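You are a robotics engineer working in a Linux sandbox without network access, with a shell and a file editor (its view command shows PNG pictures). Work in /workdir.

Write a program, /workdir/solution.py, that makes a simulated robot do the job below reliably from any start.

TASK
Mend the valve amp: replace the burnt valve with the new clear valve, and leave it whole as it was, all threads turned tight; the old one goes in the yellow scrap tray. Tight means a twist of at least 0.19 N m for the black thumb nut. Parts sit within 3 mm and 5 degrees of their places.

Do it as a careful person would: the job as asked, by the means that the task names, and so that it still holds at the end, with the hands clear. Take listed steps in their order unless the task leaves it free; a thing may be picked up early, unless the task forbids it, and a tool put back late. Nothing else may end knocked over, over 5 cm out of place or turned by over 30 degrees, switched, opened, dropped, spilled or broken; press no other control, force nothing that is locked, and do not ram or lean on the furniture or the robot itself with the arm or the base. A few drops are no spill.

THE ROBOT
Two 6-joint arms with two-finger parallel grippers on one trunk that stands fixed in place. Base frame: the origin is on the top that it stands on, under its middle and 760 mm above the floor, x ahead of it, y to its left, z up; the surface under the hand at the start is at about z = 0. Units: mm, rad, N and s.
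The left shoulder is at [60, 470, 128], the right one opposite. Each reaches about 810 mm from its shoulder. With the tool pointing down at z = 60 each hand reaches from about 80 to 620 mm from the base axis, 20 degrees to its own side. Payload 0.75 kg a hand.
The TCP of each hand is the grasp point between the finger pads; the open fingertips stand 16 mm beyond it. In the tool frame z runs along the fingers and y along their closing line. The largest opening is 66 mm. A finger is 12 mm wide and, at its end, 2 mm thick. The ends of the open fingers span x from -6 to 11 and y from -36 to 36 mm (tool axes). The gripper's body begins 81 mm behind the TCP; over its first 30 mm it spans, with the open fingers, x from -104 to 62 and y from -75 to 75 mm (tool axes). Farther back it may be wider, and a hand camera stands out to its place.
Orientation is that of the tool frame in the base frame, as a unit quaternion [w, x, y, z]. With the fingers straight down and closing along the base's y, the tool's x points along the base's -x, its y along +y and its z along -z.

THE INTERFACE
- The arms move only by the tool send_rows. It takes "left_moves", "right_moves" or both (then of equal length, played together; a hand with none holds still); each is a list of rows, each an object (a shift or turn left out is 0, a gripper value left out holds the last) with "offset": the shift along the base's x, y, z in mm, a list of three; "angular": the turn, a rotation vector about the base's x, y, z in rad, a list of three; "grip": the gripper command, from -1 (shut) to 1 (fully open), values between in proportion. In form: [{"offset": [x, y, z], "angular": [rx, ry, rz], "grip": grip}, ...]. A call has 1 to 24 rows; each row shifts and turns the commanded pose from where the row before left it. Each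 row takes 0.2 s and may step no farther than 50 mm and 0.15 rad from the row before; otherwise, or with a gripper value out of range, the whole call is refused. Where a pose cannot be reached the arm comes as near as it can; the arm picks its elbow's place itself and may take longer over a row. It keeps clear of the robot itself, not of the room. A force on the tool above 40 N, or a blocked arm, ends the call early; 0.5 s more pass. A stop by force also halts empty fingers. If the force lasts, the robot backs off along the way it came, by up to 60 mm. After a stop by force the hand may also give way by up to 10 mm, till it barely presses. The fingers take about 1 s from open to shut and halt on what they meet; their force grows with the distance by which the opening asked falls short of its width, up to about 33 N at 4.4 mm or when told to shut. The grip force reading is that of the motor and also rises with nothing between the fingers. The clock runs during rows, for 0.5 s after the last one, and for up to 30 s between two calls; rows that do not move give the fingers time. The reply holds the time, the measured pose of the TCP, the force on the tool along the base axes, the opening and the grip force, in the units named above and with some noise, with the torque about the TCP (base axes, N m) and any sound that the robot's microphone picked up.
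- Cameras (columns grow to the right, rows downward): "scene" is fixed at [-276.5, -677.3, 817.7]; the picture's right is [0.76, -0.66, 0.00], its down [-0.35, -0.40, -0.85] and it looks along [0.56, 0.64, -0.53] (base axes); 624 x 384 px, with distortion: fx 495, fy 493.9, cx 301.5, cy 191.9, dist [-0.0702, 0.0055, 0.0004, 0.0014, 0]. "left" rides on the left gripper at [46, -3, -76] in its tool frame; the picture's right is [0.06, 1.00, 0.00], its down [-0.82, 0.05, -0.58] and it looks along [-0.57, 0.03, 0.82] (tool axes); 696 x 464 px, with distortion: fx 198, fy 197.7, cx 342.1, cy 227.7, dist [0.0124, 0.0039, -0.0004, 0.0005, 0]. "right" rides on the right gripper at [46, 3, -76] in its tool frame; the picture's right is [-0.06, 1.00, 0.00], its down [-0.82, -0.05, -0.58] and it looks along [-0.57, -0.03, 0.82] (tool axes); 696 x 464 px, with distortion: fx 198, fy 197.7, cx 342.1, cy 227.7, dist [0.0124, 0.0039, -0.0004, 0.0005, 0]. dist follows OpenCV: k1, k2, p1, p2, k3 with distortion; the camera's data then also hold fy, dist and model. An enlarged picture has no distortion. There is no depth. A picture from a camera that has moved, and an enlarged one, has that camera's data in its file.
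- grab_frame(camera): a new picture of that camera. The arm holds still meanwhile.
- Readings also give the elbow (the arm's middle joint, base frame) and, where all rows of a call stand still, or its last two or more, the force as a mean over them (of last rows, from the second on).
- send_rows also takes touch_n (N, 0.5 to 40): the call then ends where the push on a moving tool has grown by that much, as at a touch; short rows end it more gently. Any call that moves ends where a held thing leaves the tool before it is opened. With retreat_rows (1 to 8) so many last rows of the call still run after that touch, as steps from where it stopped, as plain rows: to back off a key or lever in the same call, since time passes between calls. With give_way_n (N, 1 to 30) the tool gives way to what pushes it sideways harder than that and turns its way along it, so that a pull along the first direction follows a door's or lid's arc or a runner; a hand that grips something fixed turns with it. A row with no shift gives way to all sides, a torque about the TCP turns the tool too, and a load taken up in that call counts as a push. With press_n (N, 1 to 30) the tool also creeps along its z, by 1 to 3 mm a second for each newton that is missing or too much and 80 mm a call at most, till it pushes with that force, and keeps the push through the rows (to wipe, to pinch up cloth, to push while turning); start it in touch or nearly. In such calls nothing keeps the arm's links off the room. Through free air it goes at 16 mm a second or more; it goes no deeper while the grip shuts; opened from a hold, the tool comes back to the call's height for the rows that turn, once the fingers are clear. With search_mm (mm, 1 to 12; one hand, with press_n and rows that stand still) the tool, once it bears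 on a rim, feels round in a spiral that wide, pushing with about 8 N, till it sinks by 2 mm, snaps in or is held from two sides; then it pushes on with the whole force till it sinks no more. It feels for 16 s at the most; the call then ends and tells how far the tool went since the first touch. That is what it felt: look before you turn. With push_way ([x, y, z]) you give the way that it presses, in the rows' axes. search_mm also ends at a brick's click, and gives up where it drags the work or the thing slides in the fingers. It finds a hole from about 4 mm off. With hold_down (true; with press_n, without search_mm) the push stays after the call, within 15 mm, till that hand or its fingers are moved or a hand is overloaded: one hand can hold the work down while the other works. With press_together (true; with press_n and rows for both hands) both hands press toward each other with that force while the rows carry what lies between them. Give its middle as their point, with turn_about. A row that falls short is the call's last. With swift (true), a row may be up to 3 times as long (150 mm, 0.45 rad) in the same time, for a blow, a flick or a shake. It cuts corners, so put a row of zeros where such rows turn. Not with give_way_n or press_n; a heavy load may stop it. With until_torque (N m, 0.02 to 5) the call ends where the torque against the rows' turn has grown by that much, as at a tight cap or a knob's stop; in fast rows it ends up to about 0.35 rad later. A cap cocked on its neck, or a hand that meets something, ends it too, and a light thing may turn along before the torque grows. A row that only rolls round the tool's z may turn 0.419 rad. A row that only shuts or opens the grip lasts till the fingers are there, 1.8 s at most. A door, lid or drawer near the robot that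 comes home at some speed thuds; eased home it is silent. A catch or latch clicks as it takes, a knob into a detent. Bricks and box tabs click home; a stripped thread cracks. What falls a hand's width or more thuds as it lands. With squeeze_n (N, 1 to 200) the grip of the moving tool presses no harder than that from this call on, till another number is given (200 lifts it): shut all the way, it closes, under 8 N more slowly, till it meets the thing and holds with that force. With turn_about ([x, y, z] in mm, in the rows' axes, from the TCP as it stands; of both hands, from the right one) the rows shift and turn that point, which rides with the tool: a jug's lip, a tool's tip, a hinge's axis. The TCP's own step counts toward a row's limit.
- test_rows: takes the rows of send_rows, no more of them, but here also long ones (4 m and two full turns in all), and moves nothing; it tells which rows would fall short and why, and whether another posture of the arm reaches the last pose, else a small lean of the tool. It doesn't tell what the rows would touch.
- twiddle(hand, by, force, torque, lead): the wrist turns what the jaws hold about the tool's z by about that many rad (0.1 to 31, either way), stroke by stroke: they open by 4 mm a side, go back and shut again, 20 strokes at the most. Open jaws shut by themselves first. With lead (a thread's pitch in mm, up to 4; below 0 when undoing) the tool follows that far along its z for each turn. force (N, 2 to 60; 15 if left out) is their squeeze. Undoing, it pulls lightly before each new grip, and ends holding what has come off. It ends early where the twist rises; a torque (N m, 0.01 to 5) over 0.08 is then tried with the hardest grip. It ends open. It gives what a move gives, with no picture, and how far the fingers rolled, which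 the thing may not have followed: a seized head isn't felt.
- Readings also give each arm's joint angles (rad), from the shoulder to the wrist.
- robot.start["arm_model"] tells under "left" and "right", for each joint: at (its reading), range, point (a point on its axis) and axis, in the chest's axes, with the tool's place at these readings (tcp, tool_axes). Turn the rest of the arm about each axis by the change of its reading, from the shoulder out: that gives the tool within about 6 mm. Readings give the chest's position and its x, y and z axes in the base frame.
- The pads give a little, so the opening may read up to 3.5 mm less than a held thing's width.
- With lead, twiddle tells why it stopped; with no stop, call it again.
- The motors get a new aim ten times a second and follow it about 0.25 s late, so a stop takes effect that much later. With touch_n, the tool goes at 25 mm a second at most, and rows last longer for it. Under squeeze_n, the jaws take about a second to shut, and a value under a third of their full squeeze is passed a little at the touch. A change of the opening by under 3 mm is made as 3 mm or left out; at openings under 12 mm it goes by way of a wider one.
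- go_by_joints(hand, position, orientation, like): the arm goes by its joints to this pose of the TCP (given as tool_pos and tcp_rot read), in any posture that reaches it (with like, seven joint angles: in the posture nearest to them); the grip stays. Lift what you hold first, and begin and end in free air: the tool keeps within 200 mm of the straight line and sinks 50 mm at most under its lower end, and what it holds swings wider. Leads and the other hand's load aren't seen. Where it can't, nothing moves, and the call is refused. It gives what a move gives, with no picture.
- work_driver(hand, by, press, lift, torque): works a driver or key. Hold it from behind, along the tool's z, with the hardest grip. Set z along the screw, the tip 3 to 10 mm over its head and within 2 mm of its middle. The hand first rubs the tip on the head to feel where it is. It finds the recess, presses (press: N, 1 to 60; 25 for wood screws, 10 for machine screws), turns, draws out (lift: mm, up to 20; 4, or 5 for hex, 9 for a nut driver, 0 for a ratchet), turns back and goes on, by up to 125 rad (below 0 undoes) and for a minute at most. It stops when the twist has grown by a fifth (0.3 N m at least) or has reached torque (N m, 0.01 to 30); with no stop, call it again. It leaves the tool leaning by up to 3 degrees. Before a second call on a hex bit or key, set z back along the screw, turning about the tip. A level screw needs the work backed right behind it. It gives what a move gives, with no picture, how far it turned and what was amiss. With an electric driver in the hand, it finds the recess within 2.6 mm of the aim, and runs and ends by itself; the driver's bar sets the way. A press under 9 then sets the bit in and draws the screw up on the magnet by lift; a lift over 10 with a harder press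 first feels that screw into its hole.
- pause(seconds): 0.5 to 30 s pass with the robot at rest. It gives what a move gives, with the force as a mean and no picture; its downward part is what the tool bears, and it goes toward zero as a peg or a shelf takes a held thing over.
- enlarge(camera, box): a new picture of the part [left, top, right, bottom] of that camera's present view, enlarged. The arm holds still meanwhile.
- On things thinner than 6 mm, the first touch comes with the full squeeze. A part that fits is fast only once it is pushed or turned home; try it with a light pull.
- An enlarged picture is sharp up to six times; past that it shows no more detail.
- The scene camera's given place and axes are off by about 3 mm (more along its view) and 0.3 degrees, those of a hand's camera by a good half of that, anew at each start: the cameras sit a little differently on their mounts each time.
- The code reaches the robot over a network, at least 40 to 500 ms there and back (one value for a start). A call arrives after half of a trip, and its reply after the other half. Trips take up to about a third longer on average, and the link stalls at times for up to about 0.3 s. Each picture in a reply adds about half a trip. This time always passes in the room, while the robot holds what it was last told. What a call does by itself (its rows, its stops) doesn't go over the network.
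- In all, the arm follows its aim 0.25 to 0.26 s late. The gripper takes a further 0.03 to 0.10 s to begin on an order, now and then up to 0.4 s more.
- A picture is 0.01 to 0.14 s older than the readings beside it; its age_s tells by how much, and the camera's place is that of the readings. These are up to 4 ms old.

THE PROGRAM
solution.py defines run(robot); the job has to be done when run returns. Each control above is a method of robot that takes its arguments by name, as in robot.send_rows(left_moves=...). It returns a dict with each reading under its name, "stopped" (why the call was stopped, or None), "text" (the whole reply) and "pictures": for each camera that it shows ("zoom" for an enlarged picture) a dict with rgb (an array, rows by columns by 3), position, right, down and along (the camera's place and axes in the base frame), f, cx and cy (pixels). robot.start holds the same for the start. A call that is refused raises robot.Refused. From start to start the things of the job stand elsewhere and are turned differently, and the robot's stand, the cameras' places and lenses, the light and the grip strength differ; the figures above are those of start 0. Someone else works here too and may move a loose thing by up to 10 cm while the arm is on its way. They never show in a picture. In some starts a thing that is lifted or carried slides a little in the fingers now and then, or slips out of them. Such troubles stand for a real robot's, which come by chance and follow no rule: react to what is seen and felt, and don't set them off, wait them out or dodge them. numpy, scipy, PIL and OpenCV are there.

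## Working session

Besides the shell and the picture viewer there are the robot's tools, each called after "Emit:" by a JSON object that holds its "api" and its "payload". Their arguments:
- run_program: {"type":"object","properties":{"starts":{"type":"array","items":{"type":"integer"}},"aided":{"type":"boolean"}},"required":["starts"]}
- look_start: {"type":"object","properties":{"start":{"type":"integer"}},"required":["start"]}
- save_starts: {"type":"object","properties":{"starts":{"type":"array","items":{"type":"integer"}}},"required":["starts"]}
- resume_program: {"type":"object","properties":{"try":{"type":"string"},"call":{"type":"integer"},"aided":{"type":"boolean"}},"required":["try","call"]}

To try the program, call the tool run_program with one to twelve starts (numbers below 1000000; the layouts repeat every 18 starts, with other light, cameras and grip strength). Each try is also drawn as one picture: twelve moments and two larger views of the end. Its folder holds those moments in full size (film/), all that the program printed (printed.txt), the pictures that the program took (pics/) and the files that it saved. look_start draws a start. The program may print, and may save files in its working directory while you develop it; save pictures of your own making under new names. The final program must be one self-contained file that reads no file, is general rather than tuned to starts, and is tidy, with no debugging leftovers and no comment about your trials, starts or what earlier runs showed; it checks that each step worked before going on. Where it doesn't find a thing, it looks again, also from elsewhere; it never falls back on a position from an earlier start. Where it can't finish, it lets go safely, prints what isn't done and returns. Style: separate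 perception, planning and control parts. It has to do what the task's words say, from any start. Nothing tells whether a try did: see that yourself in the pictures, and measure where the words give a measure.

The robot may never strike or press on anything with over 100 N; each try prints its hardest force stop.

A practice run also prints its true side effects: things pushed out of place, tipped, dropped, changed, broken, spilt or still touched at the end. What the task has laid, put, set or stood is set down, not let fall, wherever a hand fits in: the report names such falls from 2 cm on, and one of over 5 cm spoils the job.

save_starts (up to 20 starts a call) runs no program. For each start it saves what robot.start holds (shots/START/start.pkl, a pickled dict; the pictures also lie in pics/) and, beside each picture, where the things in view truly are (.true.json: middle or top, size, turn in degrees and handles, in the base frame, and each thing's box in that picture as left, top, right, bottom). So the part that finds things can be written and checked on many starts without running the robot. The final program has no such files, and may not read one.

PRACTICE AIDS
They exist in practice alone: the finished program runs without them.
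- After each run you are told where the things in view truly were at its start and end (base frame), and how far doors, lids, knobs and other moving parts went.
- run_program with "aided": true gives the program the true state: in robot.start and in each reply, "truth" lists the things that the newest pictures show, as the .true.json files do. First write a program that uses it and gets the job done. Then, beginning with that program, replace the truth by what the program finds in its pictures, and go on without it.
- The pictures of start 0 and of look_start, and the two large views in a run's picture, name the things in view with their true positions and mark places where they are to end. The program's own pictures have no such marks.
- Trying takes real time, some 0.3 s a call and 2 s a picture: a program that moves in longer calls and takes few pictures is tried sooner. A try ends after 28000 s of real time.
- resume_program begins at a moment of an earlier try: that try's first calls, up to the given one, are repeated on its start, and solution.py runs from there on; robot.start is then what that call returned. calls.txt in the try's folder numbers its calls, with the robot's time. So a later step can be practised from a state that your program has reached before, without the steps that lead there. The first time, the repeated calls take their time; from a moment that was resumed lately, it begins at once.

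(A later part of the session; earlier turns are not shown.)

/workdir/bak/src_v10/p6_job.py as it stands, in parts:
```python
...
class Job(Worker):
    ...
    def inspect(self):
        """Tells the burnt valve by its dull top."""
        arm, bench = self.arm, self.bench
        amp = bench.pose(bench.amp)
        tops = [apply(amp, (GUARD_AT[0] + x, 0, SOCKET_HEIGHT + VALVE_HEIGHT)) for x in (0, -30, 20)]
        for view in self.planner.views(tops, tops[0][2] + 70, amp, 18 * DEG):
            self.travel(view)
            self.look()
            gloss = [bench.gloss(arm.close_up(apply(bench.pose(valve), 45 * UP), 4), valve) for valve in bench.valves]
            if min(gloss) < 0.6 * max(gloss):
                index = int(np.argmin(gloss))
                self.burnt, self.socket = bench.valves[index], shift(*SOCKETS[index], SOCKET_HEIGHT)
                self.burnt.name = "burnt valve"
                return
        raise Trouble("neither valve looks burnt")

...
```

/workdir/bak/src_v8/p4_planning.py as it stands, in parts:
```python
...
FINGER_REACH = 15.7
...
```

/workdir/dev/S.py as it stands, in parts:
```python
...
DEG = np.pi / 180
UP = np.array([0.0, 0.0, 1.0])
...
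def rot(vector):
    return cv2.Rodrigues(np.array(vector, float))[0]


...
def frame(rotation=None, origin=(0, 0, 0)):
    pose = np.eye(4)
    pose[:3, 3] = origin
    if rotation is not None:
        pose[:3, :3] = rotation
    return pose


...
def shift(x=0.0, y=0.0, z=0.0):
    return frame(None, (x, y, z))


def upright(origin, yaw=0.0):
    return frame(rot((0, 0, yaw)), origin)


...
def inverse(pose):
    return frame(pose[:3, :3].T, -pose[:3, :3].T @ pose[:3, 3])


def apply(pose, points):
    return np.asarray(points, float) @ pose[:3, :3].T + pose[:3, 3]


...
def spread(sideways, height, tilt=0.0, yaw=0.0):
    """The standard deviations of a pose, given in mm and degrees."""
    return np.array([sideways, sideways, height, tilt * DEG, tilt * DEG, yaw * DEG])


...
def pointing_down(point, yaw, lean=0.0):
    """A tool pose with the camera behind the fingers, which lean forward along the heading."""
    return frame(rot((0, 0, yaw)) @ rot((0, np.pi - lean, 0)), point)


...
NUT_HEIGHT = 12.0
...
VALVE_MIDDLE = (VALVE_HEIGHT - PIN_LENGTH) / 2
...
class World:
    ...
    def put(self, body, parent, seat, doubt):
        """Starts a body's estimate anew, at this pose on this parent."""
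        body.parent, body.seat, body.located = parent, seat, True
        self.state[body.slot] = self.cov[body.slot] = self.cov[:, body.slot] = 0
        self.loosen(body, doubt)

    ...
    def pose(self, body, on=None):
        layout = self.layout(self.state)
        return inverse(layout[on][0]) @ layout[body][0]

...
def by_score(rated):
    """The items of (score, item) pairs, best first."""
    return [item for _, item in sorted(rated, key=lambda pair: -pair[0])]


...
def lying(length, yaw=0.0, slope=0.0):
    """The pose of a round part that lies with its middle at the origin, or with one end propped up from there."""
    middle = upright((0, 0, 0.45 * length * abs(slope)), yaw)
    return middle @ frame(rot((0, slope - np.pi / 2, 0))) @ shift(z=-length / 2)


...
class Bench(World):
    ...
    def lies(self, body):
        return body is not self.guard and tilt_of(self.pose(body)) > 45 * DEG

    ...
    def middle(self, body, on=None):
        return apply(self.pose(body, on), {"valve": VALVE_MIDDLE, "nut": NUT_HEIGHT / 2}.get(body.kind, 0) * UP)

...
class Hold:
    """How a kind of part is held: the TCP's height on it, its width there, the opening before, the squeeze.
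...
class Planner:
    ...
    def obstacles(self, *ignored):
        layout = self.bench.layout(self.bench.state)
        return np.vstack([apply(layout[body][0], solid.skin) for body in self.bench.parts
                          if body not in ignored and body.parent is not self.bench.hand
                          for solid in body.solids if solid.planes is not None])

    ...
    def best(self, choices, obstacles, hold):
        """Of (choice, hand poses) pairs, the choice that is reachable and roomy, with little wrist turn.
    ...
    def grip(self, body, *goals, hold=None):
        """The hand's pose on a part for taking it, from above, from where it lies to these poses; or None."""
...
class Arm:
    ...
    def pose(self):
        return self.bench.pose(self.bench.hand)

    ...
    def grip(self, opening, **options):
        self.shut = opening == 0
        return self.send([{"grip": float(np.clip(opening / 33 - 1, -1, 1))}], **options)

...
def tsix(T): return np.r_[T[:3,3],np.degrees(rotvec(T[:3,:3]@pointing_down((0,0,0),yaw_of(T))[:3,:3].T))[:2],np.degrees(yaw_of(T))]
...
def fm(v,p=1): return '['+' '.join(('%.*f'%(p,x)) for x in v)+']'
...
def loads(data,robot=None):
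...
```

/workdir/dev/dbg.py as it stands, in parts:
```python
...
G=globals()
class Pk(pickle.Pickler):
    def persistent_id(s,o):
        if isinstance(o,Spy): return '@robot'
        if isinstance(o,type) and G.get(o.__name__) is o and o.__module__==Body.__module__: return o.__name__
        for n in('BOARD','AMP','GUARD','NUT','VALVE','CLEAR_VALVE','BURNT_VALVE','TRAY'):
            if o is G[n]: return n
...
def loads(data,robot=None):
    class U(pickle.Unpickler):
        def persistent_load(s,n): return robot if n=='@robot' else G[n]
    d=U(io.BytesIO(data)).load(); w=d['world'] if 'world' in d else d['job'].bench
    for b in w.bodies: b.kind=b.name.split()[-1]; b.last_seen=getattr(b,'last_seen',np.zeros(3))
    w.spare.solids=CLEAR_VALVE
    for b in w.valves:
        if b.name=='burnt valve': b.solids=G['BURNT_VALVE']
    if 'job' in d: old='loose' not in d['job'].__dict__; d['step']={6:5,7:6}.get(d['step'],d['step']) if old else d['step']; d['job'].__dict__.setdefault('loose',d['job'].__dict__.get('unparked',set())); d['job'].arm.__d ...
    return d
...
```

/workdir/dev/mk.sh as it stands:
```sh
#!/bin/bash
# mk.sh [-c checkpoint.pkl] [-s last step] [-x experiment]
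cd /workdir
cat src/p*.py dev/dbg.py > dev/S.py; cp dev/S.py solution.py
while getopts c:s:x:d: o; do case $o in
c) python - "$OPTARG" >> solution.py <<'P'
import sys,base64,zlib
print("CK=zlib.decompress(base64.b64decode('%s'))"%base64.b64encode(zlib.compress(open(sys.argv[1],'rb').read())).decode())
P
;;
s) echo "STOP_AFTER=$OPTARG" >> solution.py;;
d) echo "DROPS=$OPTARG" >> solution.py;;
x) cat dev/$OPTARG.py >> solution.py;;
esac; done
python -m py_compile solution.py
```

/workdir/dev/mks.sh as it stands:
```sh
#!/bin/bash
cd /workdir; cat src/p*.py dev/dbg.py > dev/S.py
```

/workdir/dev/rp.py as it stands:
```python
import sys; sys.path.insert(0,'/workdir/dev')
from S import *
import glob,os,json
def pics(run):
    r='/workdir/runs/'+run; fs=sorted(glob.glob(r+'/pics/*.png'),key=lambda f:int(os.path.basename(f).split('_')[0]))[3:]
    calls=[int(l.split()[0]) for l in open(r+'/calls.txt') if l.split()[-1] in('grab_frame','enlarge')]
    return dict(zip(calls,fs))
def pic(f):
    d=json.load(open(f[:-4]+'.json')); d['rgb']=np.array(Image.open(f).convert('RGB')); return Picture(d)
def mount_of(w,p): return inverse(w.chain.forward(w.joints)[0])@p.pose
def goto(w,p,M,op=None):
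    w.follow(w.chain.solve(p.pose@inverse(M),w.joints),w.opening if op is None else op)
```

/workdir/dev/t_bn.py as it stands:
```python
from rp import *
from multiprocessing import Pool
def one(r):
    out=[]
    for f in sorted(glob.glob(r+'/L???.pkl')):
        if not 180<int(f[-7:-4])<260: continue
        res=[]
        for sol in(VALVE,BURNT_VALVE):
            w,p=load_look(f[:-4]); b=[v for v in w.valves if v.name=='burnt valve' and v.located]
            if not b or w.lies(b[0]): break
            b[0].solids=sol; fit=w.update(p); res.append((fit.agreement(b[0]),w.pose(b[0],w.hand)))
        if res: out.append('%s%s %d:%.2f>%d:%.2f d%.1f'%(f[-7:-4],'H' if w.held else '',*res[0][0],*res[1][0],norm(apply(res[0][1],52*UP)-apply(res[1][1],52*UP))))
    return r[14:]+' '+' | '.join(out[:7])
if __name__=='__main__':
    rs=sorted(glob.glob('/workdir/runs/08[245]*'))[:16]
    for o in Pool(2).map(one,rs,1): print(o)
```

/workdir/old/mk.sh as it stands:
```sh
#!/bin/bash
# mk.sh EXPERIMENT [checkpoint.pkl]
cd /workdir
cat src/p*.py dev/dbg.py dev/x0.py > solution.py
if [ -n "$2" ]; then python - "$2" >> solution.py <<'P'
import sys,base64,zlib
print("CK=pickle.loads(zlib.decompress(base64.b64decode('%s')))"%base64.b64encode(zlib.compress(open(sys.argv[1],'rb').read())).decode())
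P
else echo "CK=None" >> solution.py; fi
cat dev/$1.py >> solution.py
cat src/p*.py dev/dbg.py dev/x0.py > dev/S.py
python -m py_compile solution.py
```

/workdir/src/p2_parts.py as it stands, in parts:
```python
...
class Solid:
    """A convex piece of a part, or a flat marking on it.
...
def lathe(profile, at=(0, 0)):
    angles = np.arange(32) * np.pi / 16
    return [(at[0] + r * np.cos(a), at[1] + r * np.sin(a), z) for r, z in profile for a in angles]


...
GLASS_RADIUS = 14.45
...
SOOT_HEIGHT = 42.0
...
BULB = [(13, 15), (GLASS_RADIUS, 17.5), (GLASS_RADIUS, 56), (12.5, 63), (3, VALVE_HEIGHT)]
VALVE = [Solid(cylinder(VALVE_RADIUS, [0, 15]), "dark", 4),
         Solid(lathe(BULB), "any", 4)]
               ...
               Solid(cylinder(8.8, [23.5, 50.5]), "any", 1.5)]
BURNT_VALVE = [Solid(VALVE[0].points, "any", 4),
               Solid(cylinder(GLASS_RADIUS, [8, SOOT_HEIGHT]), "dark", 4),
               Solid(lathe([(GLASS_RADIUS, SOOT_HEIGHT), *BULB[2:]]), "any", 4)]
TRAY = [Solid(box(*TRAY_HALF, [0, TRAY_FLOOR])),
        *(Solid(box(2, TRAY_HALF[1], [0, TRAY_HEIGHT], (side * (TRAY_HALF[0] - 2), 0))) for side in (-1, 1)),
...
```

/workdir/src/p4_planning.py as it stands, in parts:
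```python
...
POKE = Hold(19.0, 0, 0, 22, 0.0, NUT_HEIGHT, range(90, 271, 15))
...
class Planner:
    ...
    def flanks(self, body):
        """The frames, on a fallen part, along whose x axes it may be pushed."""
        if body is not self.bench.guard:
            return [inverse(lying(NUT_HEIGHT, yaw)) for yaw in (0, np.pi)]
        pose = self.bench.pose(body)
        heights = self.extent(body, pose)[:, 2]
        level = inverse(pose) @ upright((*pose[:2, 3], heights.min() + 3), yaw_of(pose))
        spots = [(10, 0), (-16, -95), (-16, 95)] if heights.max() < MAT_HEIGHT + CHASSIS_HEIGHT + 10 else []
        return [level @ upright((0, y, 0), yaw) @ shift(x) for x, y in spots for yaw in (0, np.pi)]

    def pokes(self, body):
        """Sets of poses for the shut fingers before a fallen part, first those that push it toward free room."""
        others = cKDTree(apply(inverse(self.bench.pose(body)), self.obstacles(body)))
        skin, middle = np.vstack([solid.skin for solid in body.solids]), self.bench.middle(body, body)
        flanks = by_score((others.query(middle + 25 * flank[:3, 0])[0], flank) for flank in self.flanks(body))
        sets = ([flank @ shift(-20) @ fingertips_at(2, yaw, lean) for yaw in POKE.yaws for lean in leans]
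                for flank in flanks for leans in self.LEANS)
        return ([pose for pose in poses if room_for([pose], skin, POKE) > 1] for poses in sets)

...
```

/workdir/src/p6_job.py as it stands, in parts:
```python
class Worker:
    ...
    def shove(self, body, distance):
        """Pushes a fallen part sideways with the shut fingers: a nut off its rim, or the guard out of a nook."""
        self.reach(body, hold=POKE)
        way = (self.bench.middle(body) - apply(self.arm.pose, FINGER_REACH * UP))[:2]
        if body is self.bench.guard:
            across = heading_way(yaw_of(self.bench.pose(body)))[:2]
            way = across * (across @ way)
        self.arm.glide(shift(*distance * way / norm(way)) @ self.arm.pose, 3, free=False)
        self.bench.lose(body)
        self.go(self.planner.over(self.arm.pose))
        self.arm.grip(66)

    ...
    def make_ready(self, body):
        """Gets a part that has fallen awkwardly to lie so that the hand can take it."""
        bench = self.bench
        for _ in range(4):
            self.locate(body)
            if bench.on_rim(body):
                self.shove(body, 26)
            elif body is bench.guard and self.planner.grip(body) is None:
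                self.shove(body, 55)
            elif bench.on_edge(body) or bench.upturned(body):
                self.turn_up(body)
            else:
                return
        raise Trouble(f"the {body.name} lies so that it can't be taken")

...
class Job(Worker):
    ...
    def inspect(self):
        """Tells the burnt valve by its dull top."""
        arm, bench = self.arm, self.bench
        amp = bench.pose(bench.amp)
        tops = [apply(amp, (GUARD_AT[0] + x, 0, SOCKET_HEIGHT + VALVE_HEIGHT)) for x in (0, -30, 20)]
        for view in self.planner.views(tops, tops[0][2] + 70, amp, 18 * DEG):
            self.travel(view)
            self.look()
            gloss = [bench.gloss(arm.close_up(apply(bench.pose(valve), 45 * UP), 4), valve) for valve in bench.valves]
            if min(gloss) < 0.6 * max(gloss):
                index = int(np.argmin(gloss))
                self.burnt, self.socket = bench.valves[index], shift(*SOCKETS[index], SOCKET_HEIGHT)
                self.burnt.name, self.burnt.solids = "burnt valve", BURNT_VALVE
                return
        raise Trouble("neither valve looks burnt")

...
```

```bash
cd /workdir && python - <<'P'
s=open('src/p2_parts.py').read()
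a=s.index('BURNT_VALVE = '); b=s.index('TRAY = [')
s=s[:a]+'''BURNT_VALVE = [VALVE[0],
               Solid(lathe([*BULB[:2], (GLASS_RADIUS, SOOT_HEIGHT)]), "any", 4),
               Solid(lathe([(GLASS_RADIUS, SOOT_HEIGHT), *BULB[2:]]), "any", 4)]
'''+s[b:]
open('src/p2_parts.py','w').write(s)
P
bash dev/mks.sh && cd dev && python t_bn.py && time python t_vc.py
```

```text
082_start101 
084_start101 
085_start116 240 52:0.71>56:0.71 d0.1 | 241 187:0.90>202:0.81 d0.1 | 244 94:0.81>99:0.69 d0.0 | 255H 50:0.82>56:0.84 d1.7 | 257H 52:0.83>58:0.83 d1.2 | 259H 52:0.67>56:0.71 d0.9
085_start117 205 53:0.70>56:0.68 d0.1 | 206 175:0.85>192:0.78 d0.1 | 209 93:0.73>98:0.66 d0.0 | 226H 50:0.80>56:0.86 d1.7
085_start118 222 55:0.76>59:0.73 d0.3 | 223 186:0.85>199:0.77 d0.1 | 226 99:0.77>103:0.64 d0.0 | 242H 52:0.79>56:0.84 d1.8
085_start119 183 93:0.80>99:0.72 d0.0 | 195H 49:0.84>56:0.84 d1.3 | 197H 49:0.88>58:0.91 d1.0 | 199H 47:0.77>58:0.78 d0.9
085_start120 243 52:0.71>57:0.67 d0.2 | 244 179:0.85>197:0.76 d0.1 | 247 93:0.78>103:0.70 d0.0
085_start121 216 54:0.56>56:0.61 d0.2 | 217 183:0.86>200:0.76 d0.1 | 220 99:0.71>107:0.64 d0.1 | 237H 46:0.76>53:0.91 d1.2 | 239H 46:0.70>54:0.76 d1.2 | 241H 46:0.67>53:0.72 d0.9
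085_start122 209 53:0.75>56:0.73 d0.2 | 210 185:0.89>198:0.78 d0.1 | 213 93:0.78>100:0.69 d0.0 | 225H 61:0.79>65:0.85 d1.0
085_start123 203 53:0.70>55:0.75 d0.1 | 204 184:0.92>203:0.82 d0.1 | 207 97:0.78>102:0.70 d0.0 | 219H 50:0.76>55:0.80 d1.1 | 221H 52:0.88>53:0.87 d1.0 | 223H 51:0.75>56:0.79 d0.7
('034_start17', 0, 92) -64:0.28/26(0.4) -81:0.25/37(0.7) +100:0.59/2(1.1)
('035_start17', 0, 92) -36:0.83/5(1.0)
('036_start102', 2, 93) +102:0.63/2(-1.1)
('036_start102', 0, 92) +56:0.77/6(1.0)
('037_start17', 0, 92) -74:0.41/2(1.1) -92:0.39/1(1.1) -54:0.33/29(0.5)
('038_start105', 0, 92) +57:0.77/6(1.2) +58:0.76/6(1.2) +77:0.69/5(1.1) +80:0.76/5(1.2) +61:0.74/6(1.2) +61:0.75/6(1.2)
('040_start115', 2, 92) -72:0.51/1(-1.2)
('041_start115', 0, 92) +57:0.77/5(1.1) +78:0.59/5(1.0) -33:0.82/5(0.9) +62:0.74/5(1.0) -30:0.73/7(0.9) -30:0.73/7(0.9)
('041_start115', 2, 50) +77:0.75/5(-0.2) +77:0.75/5(-0.7) +111:0.63/5(-0.8) -100:0.33/21(-1.5) -106:0.32/10(-0.7) -108:0.38/10(-0.8)
('042_start115', 0, 92) +57:0.75/5(1.0)
('042_start115', 2, 92) -79:0.43/32(-0.6) -34:0.47/17(-1.1) +111:0.69/1(-0.7)
('053_start115', 0, 94) +70:0.57/1(1.0)
('057_start105', 0, 73) +62:0.65/5(1.3) +64:0.70/5(1.2) +64:0.55/5(1.2) -65:0.51/5(1.2)
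('057_start107', 0, 70) -37:0.57/15(1.0) -38:0.42/18(1.3) +64:0.64/6(1.0) -50:0.40/19(1.1) -76:0.49/5(1.0)
('060_start105', 0, 73) +62:0.65/5(1.3)
('061_start107', 0, 70) -37:0.54/15(1.0) -35:0.49/18(1.3) +64:0.62/6(1.0) -81:0.52/6(1.1) -71:0.54/5(1.0) -82:0.44/4(0.7)
('062_start105', 0, 73) +62:0.68/5(1.3)
('063_start107', 0, 70) -37:0.57/15(1.0) -37:0.46/18(1.3) +64:0.64/6(1.1) -70:0.37/14(1.1)
('085_start117', 0, 92) +53:0.64/5(0.8) -58:0.24/29(0.7) +76:0.57/4(0.8) +44:0.59/5(0.8) -57:0.26/24(0.8) +63:0.62/5(0.9)
('085_start118', 0, 92) -52:0.42/3(1.0) -62:0.13/14(0.8) -59:0.12/21(1.0) -77:0.30/28(0.6) -90:0.52/3(1.3) +77:0.58/1(0.8)
('085_start119', 0, 92) +58:0.83/5(1.0) +57:0.81/5(1.0)
('085_start119', 2, 92) -99:0.48/0(-1.1) +125:0.63/0(-0.9) -104:0.46/0(-1.1) +68:0.59/2(-1.0)
('085_start120', 0, 92) +56:0.75/4(1.1) +57:0.72/3(0.8) -35:0.63/4(0.8) +61:0.70/5(1.2) +78:0.64/5(1.0)
('085_start120', 2, 92) +93:0.61/1(-1.2)
('085_start121', 0, 92) +58:0.79/4(1.0) +64:0.75/3(0.6) -31:0.71/5(0.9) +69:0.74/4(1.0) +77:0.61/3(0.5)
('085_start121', 2, 92) +111:0.76/2(-1.3)
('085_start122', 0, 92) +75:0.69/1(1.2)
('085_start123', 0, 92) +58:0.74/6(1.0) +58:0.79/5(1.1)
('085_start123', 2, 110) -65:0.52/1(-0.7) +94:0.73/3(-0.9) -63:0.46/3(-0.8) -62:0.31/24(-0.3)
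neg 
good 49 wrong 0 of 91 false [] of 0 cpu 3.8418388767582434
real	3m0.816s
user	5m55.497s
sys	0m0.621s
```

```bash
cd /workdir && cp src/p2_parts.py /tmp/p2_burnt.py && python - <<'P'
s=open('src/p2_parts.py').read()
a=s.index('BURNT_VALVE = '); b=s.index('TRAY = [')
s=s[:a]+'BURNT_VALVE = list(VALVE)\n'+s[b:]
open('src/p2_parts.py','w').write(s)
P
bash dev/mks.sh && cd dev && time python t_vc.py | grep -v ", 2, "
```

```text
('034_start17', 0, 92) -75:0.52/50(-0.6) -67:0.30/37(0.4) +89:0.70/2(1.1)
('035_start17', 0, 92) -34:0.76/5(1.0)
('036_start102', 0, 92) +50:0.70/6(1.0)
('037_start17', 0, 92) -66:0.45/1(1.1) -88:0.44/1(1.1) -46:0.41/26(0.4)
('038_start105', 0, 92) +52:0.71/6(1.2) +52:0.67/6(1.2) +66:0.74/5(1.1) +68:0.79/5(1.2) +55:0.69/6(1.2) +55:0.71/6(1.2)
('041_start115', 0, 92) +49:0.73/5(1.1) +68:0.72/4(1.1) -29:0.72/5(0.9) +57:0.75/5(1.2) -25:0.80/7(0.9) -25:0.76/7(0.9)
('042_start115', 0, 92) +49:0.73/5(1.2)
('053_start115', 0, 94) +64:0.56/1(1.0)
('057_start105', 0, 73) +54:0.56/5(1.3) -56:0.52/5(1.2) -57:0.51/5(1.2) +54:0.67/4(1.2)
('057_start107', 0, 70) -38:0.55/6(1.0) -34:0.53/15(1.0) +56:0.77/5(1.1) -51:0.29/19(0.6) +71:0.65/4(1.0)
('060_start105', 0, 73) +55:0.62/5(1.3)
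('061_start107', 0, 70) -38:0.61/6(1.0) -16:0.69/32(0.5) -60:0.33/35(0.9) +72:0.60/4(1.0) -59:0.46/19(1.0) -69:0.49/4(0.7)
('062_start105', 0, 73) +55:0.58/5(1.3)
('063_start107', 0, 70) -34:0.47/21(1.0) -33:0.45/18(1.3) -57:0.33/33(0.4) +70:0.61/4(1.1)
('085_start117', 0, 92) -52:0.35/18(0.9) -51:0.41/16(-0.4) +64:0.62/4(0.8) -39:0.54/6(0.8) -51:0.29/25(0.5) -54:0.43/5(0.9)
('085_start118', 0, 92) +41:0.61/1(0.7) -57:0.14/24(0.9) -63:0.19/14(0.5) -81:0.33/31(0.5) -79:0.42/8(0.9) -70:0.53/4(0.7)
('085_start119', 0, 92) +51:0.75/5(1.0) +52:0.77/5(0.8)
('085_start120', 0, 92) +48:0.69/4(0.9) +47:0.68/3(0.8) -31:0.74/4(0.8) +56:0.80/5(1.2) +67:0.66/4(0.8)
('085_start121', 0, 92) +51:0.69/4(1.0) +54:0.69/4(0.9) -27:0.74/5(0.9) +61:0.74/4(1.0) +66:0.65/3(0.9)
('085_start122', 0, 92) +62:0.61/1(1.2)
('085_start123', 0, 92) +49:0.78/6(1.0) +49:0.76/5(1.1)
neg 
good 46 wrong 0 of 91 false [] of 0 cpu 3.493858592670329
real	2m44.602s
user	5m24.029s
sys	0m0.667s
```

```bash
cd /workdir && python - <<'P'
s=open('src/p2_parts.py').read()
s=s.replace('BURNT_VALVE = list(VALVE)\n','')
open('src/p2_parts.py','w').write(s)
s=open('src/p6_job.py').read()
s=s.replace('self.burnt.name, self.burnt.solids = "burnt valve", BURNT_VALVE','self.burnt.name = "burnt valve"')
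open('src/p6_job.py','w').write(s)
s=open('dev/dbg.py').read()
s=s.replace("'CLEAR_VALVE','BURNT_VALVE','TRAY')","'CLEAR_VALVE','TRAY')")
s=s.replace("    for b in w.valves:\n        if b.name=='burnt valve': b.solids=G['BURNT_VALVE']\n","")
open('dev/dbg.py','w').write(s)
P
bash dev/mks.sh; for s in 118 122 123; do echo == $s; grep -n "STEP\|TROUBLE\|confirm\|TEST" runs/085_start$s/log.txt | cut -c1-150 | sed -n '6,40p'; done
```

```text
== 118
392:== STEP 2 take off the second thumb nut call 156
408:   confirm True [250.7 309.6 12.0 -1.5 -3.6 -0.1] mid [250.4 309.8 18.0]
461:== STEP 3 take off the guard call 189
519:== STEP 4 tell which valve is burnt call 215
526:== STEP 5 pull and scrap the burnt valve call 219
583:** TEST mid 0.8328214872099663
591:!! TROUBLE Trouble the burnt valve has left the fingers
608:== STEP 5 pull and scrap the burnt valve call 253
746:== STEP 6 plug in the new valve call 345
846:== STEP 7 gather what has fallen call 387
849:   confirm True [224.1 104.6 75.0 0.0 -0.4 -3.3] mid [223.9 104.6 103.3]
909:!! TROUBLE Trouble the burnt valve does not show in the tray
925:== STEP 7 gather what has fallen call 419
931:   confirm True [174.9 6.8 41.3 -75.3 -8.1 -151.3] mid [197.0 11.6 58.4]
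953:!! TROUBLE Trouble the burnt valve is not where it should be
969:== STEP 7 gather what has fallen call 438
1006:   confirm True [164.4 5.4 27.3 127.8 -1.6 125.4] mid [192.7 4.7 26.7]
1013:!! TROUBLE Trouble the hand can't get at the burnt valve
1024:== STEP 7 gather what has fallen call 466
1060:   confirm True [164.8 5.2 26.9 128.7 -1.3 124.7] mid [193.0 4.6 26.1]
1067:!! TROUBLE Trouble the hand can't get at the burnt valve
1078:== STEP 7 gather what has fallen call 493
1091:   confirm True [165.1 5.1 26.8 129.0 -1.0 124.7] mid [193.3 4.7 25.9]
1098:!! TROUBLE Trouble the hand can't get at the burnt valve
== 122
199:   confirm True [240.5 331.7 9.7 -0.4 0.5 1.7] mid [240.5 331.8 15.7]
252:== STEP 2 take off the second thumb nut call 101
436:== STEP 3 take off the guard call 175
492:== STEP 4 tell which valve is burnt call 200
499:== STEP 5 pull and scrap the burnt valve call 204
553:** TEST mid 0.3692418781433152
561:!! TROUBLE Trouble the burnt valve has left the fingers
574:== STEP 5 pull and scrap the burnt valve call 234
579:   confirm True [281.0 49.0 75.2 -64.1 -66.4 -70.1] mid [280.0 77.1 77.7]
586:== STEP 6 plug in the new valve call 237
615:** TEST mid 0.30595472430603976
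623:!! TROUBLE Trouble the new valve has left the fingers
636:== STEP 6 plug in the new valve call 258
663:   confirm True [197.1 52.7 31.5 101.5 0.7 146.9] mid [223.5 52.5 41.5]
671:!! TROUBLE Trouble the hand can't get at the new valve
682:== STEP 6 plug in the new valve call 281
707:   confirm True [196.9 52.4 31.5 101.5 1.1 147.1] mid [223.3 52.4 41.5]
715:!! TROUBLE Trouble the hand can't get at the new valve
726:== STEP 6 plug in the new valve call 301
869:!! TROUBLE Trouble the new valve is nowhere to be seen
880:== STEP 6 plug in the new valve call 402
1025:!! TROUBLE Trouble the new valve is nowhere to be seen
== 123
480:== STEP 5 pull and scrap the burnt valve call 198
559:== STEP 6 plug in the new valve call 229
598:** TEST mid 0.14217604116053773
606:!! TROUBLE Trouble the new valve has left the fingers
623:== STEP 6 plug in the new valve call 257
638:   confirm True [231.7 -46.1 42.6 89.7 -78.6 64.9] mid [235.6 -72.5 33.4]
646:!! TROUBLE Trouble the hand can't get at the new valve
657:== STEP 6 plug in the new valve call 271
670:   confirm True [229.9 -46.5 42.1 90.7 -78.5 65.5] mid [234.3 -72.8 32.7]
678:!! TROUBLE Trouble the hand can't get at the new valve
689:== STEP 6 plug in the new valve call 284
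692:   confirm True [230.2 -47.2 42.5 91.2 -78.6 65.5] mid [234.7 -73.4 33.0]
700:!! TROUBLE Trouble the hand can't get at the new valve
711:== STEP 6 plug in the new valve call 290
714:   confirm True [230.5 -47.1 42.5 91.4 -78.6 65.4] mid [235.0 -73.3 32.9]
722:!! TROUBLE Trouble the hand can't get at the new valve
```

```bash
cd /workdir/dev && cat > t_vg.py <<'P'
from rp import *
cases=[('085_start118','ck466',0,[164.8,5.2,26.9,128.7,-1.3,124.7]),('085_start122','ck237',0,[281.0,49.0,75.2,-64.1,-66.4,-70.1]),('085_start122','ck281',2,[196.9,52.4,31.5,101.5,1.1,147.1]),('085_start123','ck284',2,[230.2,-47.2,42.5,91.2,-78.6,65.5])]
for run,ck,i,p in cases:
    j=loads(open('/workdir/runs/%s/%s.pkl'%(run,ck),'rb').read())['job']; w,pl=j.bench,j.planner; b=(w.valves+[w.spare])[i]
    w.put(b,w.board,inverse(w.pose(w.board))@frame(rot(np.radians(p[3:])),p[:3]),spread(1,1))
    print(run,b.name,'on amp',fm(w.middle(b,w.amp)),fm(w.pose(b,w.amp)[:3,2],2),'grip',pl.grip(b) is not None)
    ob=pl.obstacles(b)
    for op in(46,38):
        h=Hold(52,28,op,200,0,0,[0]); res=[]
        for slant in(30,50,70,90,110,130,150):
            for roll in(-50,-35,-20,0,20,35,50):
                for ht in(8,25,40,52):
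                    g=upright((0,0,ht),roll*DEG)@pointing_down((9 if roll else 6,0,0),0,-slant*DEG)
                    c,room=pl.best([(g,[w.pose(b)@g])],ob,h); res.append((round(room,1),slant,roll,ht))
        print('  ',op,[tuple(map(float,r)) for r in sorted(res)[::-1][:6]])
P
python t_vg.py
```

```text
085_start118 burnt valve on amp [-50.4 -137.6 14.8] [1.00 0.04 -0.03] grip False
   46 [(-3.5, 150.0, 0.0, 8.0), (-4.1, 150.0, 20.0, 8.0), (-4.1, 130.0, 20.0, 8.0), (-4.6, 150.0, 50.0, 8.0), (-4.7, 110.0, 20.0, 8.0), (-4.8, 130.0, 0.0, 8.0)]
   38 [(-3.6, 150.0, 20.0, 8.0), (-3.6, 130.0, 20.0, 8.0), (-3.6, 110.0, 20.0, 25.0), (-3.6, 110.0, 20.0, 8.0), (-3.6, 90.0, 20.0, 25.0), (-3.7, 90.0, 20.0, 8.0)]
085_start122 burnt valve on amp [-0.1 -78.4 67.0] [-0.01 1.00 0.09] grip False
   46 [(-3.3, 70.0, -35.0, 25.0), (-4.2, 90.0, -20.0, 8.0), (-4.7, 70.0, -35.0, 40.0), (-5.1, 110.0, -35.0, 8.0), (-5.1, 90.0, -35.0, 52.0), (-5.4, 70.0, -50.0, 40.0)]
   38 [(-2.7, 70.0, -35.0, 40.0), (-3.3, 90.0, -35.0, 52.0), (-4.8, 110.0, -35.0, 8.0), (-4.9, 110.0, -50.0, 8.0), (-5.4, 70.0, -35.0, 25.0), (-5.5, 70.0, -50.0, 40.0)]
085_start122 new valve on amp [-57.2 -101.6 30.4] [0.93 -0.03 0.36] grip False
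   46 [(-0.1, 130.0, 50.0, 52.0), (-0.2, 90.0, 35.0, 40.0), (-0.5, 130.0, 50.0, 8.0), (-0.5, 110.0, 50.0, 52.0), (-0.7, 90.0, 35.0, 52.0), (-0.8, 110.0, 35.0, 25.0)]
   38 [(-1.0, 90.0, 20.0, 52.0), (-1.1, 110.0, 35.0, 8.0), (-1.1, 90.0, 35.0, 8.0), (-1.1, 70.0, 35.0, 8.0), (-1.2, 110.0, 35.0, 52.0), (-1.2, 90.0, 35.0, 52.0)]
085_start123 new valve on amp [-31.6 -224.9 21.4] [0.14 -0.93 -0.34] grip False
   46 [(0.5, 130.0, 50.0, 52.0), (-1.5, 130.0, 35.0, 25.0), (-2.1, 130.0, 35.0, 8.0), (-3.4, 130.0, 50.0, 40.0), (-4.8, 130.0, 50.0, 8.0), (-4.8, 110.0, 50.0, 8.0)]
   38 [(0.5, 130.0, 50.0, 52.0), (0.3, 130.0, 35.0, 25.0), (-2.2, 130.0, 35.0, 8.0), (-3.4, 130.0, 50.0, 40.0), (-3.5, 110.0, 50.0, 8.0), (-3.7, 130.0, 50.0, 8.0)]
```

```bash
cd /workdir && python - <<'P'
s=open('src/p4_planning.py').read()
old='''        if body is not self.bench.guard:
            return [inverse(lying(NUT_HEIGHT, yaw)) for yaw in (0, np.pi)]
        pose = self.bench.pose(body)
'''
new='''        pose = self.bench.pose(body)
        if body.kind == "nut":
            return [inverse(lying(NUT_HEIGHT, yaw)) for yaw in (0, np.pi)]
        if body.kind == "valve":
            yaw = np.arctan2(pose[1, 2], pose[0, 2])
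            return [inverse(pose) @ upright(apply(pose, height * UP) - 9 * UP, yaw + turn * DEG) @ shift(-7)
                    for height, turn in ((4, 0), (52, 180), (VALVE_MIDDLE, -90), (VALVE_MIDDLE, 90))]
'''
assert old in s; s=s.replace(old,new)
old='''        flanks = by_score((others.query(middle + 25 * flank[:3, 0])[0], flank) for flank in self.flanks(body))
'''
new='''        ahead = 55 if body.kind == "valve" else 25
        flanks = by_score((others.query(middle + ahead * flank[:3, 0])[0], flank) for flank in self.flanks(body))
'''
assert old in s; s=s.replace(old,new)
open('src/p4_planning.py','w').write(s)
s=open('src/p6_job.py').read()
old='''            elif body is bench.guard and self.planner.grip(body) is None:
'''
new='''            elif (body is bench.guard or bench.lies(body)) and self.planner.grip(body) is None:
'''
assert old in s; s=s.replace(old,new)
s=s.replace("a nut off its rim, or the guard out of a nook.","a nut off its rim, or another out of a nook.")
open('src/p6_job.py','w').write(s)
s=open('dev/t_vg.py').read()
s=s[:s.index('    ob=pl')]+'''    g=pl.grip(b,hold=POKE)
    if g is not None: P=w.pose(b,w.amp)@g; print('   tip',fm(apply(P,FINGER_REACH*UP)),fm(tsix(P)))
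'''
open('dev/t_vg.py','w').write(s)
P
bash dev/mks.sh; cd dev; python t_vg.py
```

```text
085_start118 burnt valve on amp [-50.4 -137.6 14.8] [1.00 0.04 -0.03] grip False
   tip [0.2 -134.6 8.8] [0.4 -139.5 23.7 17.8 0.8 -87.9]
085_start122 burnt valve on amp [-0.1 -78.4 67.0] [-0.01 1.00 0.09] grip False
   tip [-0.6 -27.8 62.1] [-0.6 -27.8 77.8 0.1 -0.2 165.5]
085_start122 new valve on amp [-57.2 -101.6 30.4] [0.93 -0.03 0.36] grip False
   tip [-57.9 -127.5 25.2] [-58.1 -132.3 40.2 18.1 -0.8 -91.6]
085_start123 new valve on amp [-31.6 -224.9 21.4] [0.14 -0.93 -0.34] grip False
   tip [-58.3 -229.0 14.4] [-58.3 -229.0 30.1 -0.0 -0.1 -81.2]
```

```bash
cd /workdir && bash dev/mk.sh -c runs/085_start118/ck253.pkl -s 7
```

```text
(no output)
```

Emit:
{"api": "resume_program", "payload": {"try": "085_start118", "call": 253, "aided": true}}

```text
start 118: the program ran to its end; ended at 571 s after 131 calls; force stops 0; side effects: none; picture: runs/086_start118/film.png
truly, at the start (base frame, mm): red valve amp middle [258.0, 150.0, 88.0], turned -90.0 degrees; steel valve guard middle [240.0, 150.0, 146.0], turned -90.0 degrees; clear valve middle [240.0, 186.0, 103.0], turned -90.0 degrees; clear valve middle [220.0, -35.0, 54.0], turned -90.0 degrees; black thumb nut middle [240.0, 242.0, 158.0], turned -90.0 degrees; black thumb nut middle [240.0, 58.0, 158.0], turned -90.0 degrees; burnt valve middle [240.0, 114.0, 103.0], turned -90.0 degrees; amp scrap top [309.0, -82.0, 15.0], turned -90.0 degrees; music box lid middle [268.0, -630.0, 80.0], turned to -0.0 degrees (shut 0.0, open 100.0); coffee mill crank middle [490.0, -383.0, 101.0], turned to 0.0 degrees (shut 0.0, open 360.0); valve amp leaflet middle [464.0, 356.0, 133.0], turned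 -90.0 degrees; soda stand head middle [530.0, 70.0, 385.0], slid to 0.0 (shut 0.0, open 150.0); soda siphon stand gas button middle [530.0, 70.0, 411.0], slid to -0.0 (shut 0.0, open 6.0); coffee bean jar middle [470.0, -470.0, 50.0], turned -90.0 degrees; music box crank middle [280.0, -657.0, 40.0], turned to 0.0 degrees (shut 0.0, open 360.0); music box middle [270.0, -630.0, 38.0], turned -90.0 degrees
truly, at the end (base frame, mm): red valve amp middle [258.0, 150.0, 88.0], turned -90.0 degrees; steel valve guard middle [266.0, 339.0, 18.0], turned -1.0 degrees; clear valve middle [240.0, 186.0, 103.0], turned -90.0 degrees; clear valve middle [240.0, 114.0, 103.0], turned -90.0 degrees; black thumb nut middle [269.0, 419.0, 17.0], turned -156.0 degrees; black thumb nut middle [229.0, 421.0, 17.0], turned -97.0 degrees; burnt valve middle [128.0, 19.0, 18.0], turned -71.0 degrees; amp scrap top [309.0, -82.0, 15.0], turned -90.0 degrees; repair work board middle [265.0, 150.0, 13.0], turned -90.0 degrees; yellow scrap tray middle [309.0, -82.0, 22.0], turned -90.0 degrees; music box lid middle [268.0, -630.0, 80.0], turned to -0.0 degrees (shut 0.0, open 100.0); coffee mill crank middle [490.0, -383.0, 101.0], turned to 0.0 degrees (shut 0.0, open 360.0); coffee bean jar middle [470.0, -470.0, 50.0], turned -90.0 degrees; music box crank middle [280.0, -657.0, 40.0], turned to 0.0 degrees (shut 0.0, open 360.0); music box middle [270.0, -630.0, 38.0], turned -90.0 degrees; coffee pot middle [270.0, -263.0, 45.0], turned 90.0 degrees
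truly, parts that move: music box lid turns from 0 (shut) to 100 (open) degrees: -0 at the start, -0 to -0 on the way, -0 at the end; coffee mill crank turns from 0 (shut) to 360 (open) degrees: 0 at the start, 0 to 0 on the way, 0 at the end; soda stand head slides from 0 (shut) to 150 (open) mm: 0 at the start, 0 to 0 on the way, 0 at the end; soda siphon stand gas button slides from 0 (shut) to 6 (open) mm: -0 at the start, -0 to -0 on the way, -0 at the end; music box crank turns from 0 (shut) to 360 (open) degrees: 0 at the start, 0 to 0 on the way, 0 at the end
Trouble: the hand was held up on its way.
Trouble: the hand was held up on its way.
Trouble: the hand was held up on its way.
Trouble: the hand was held up on its way.
Trouble: the hand was held up on its way.
Not done: gather what has fallen; put the guard back; screw the first thumb nut tight; screw the second thumb nut tight; take the hand away.
```

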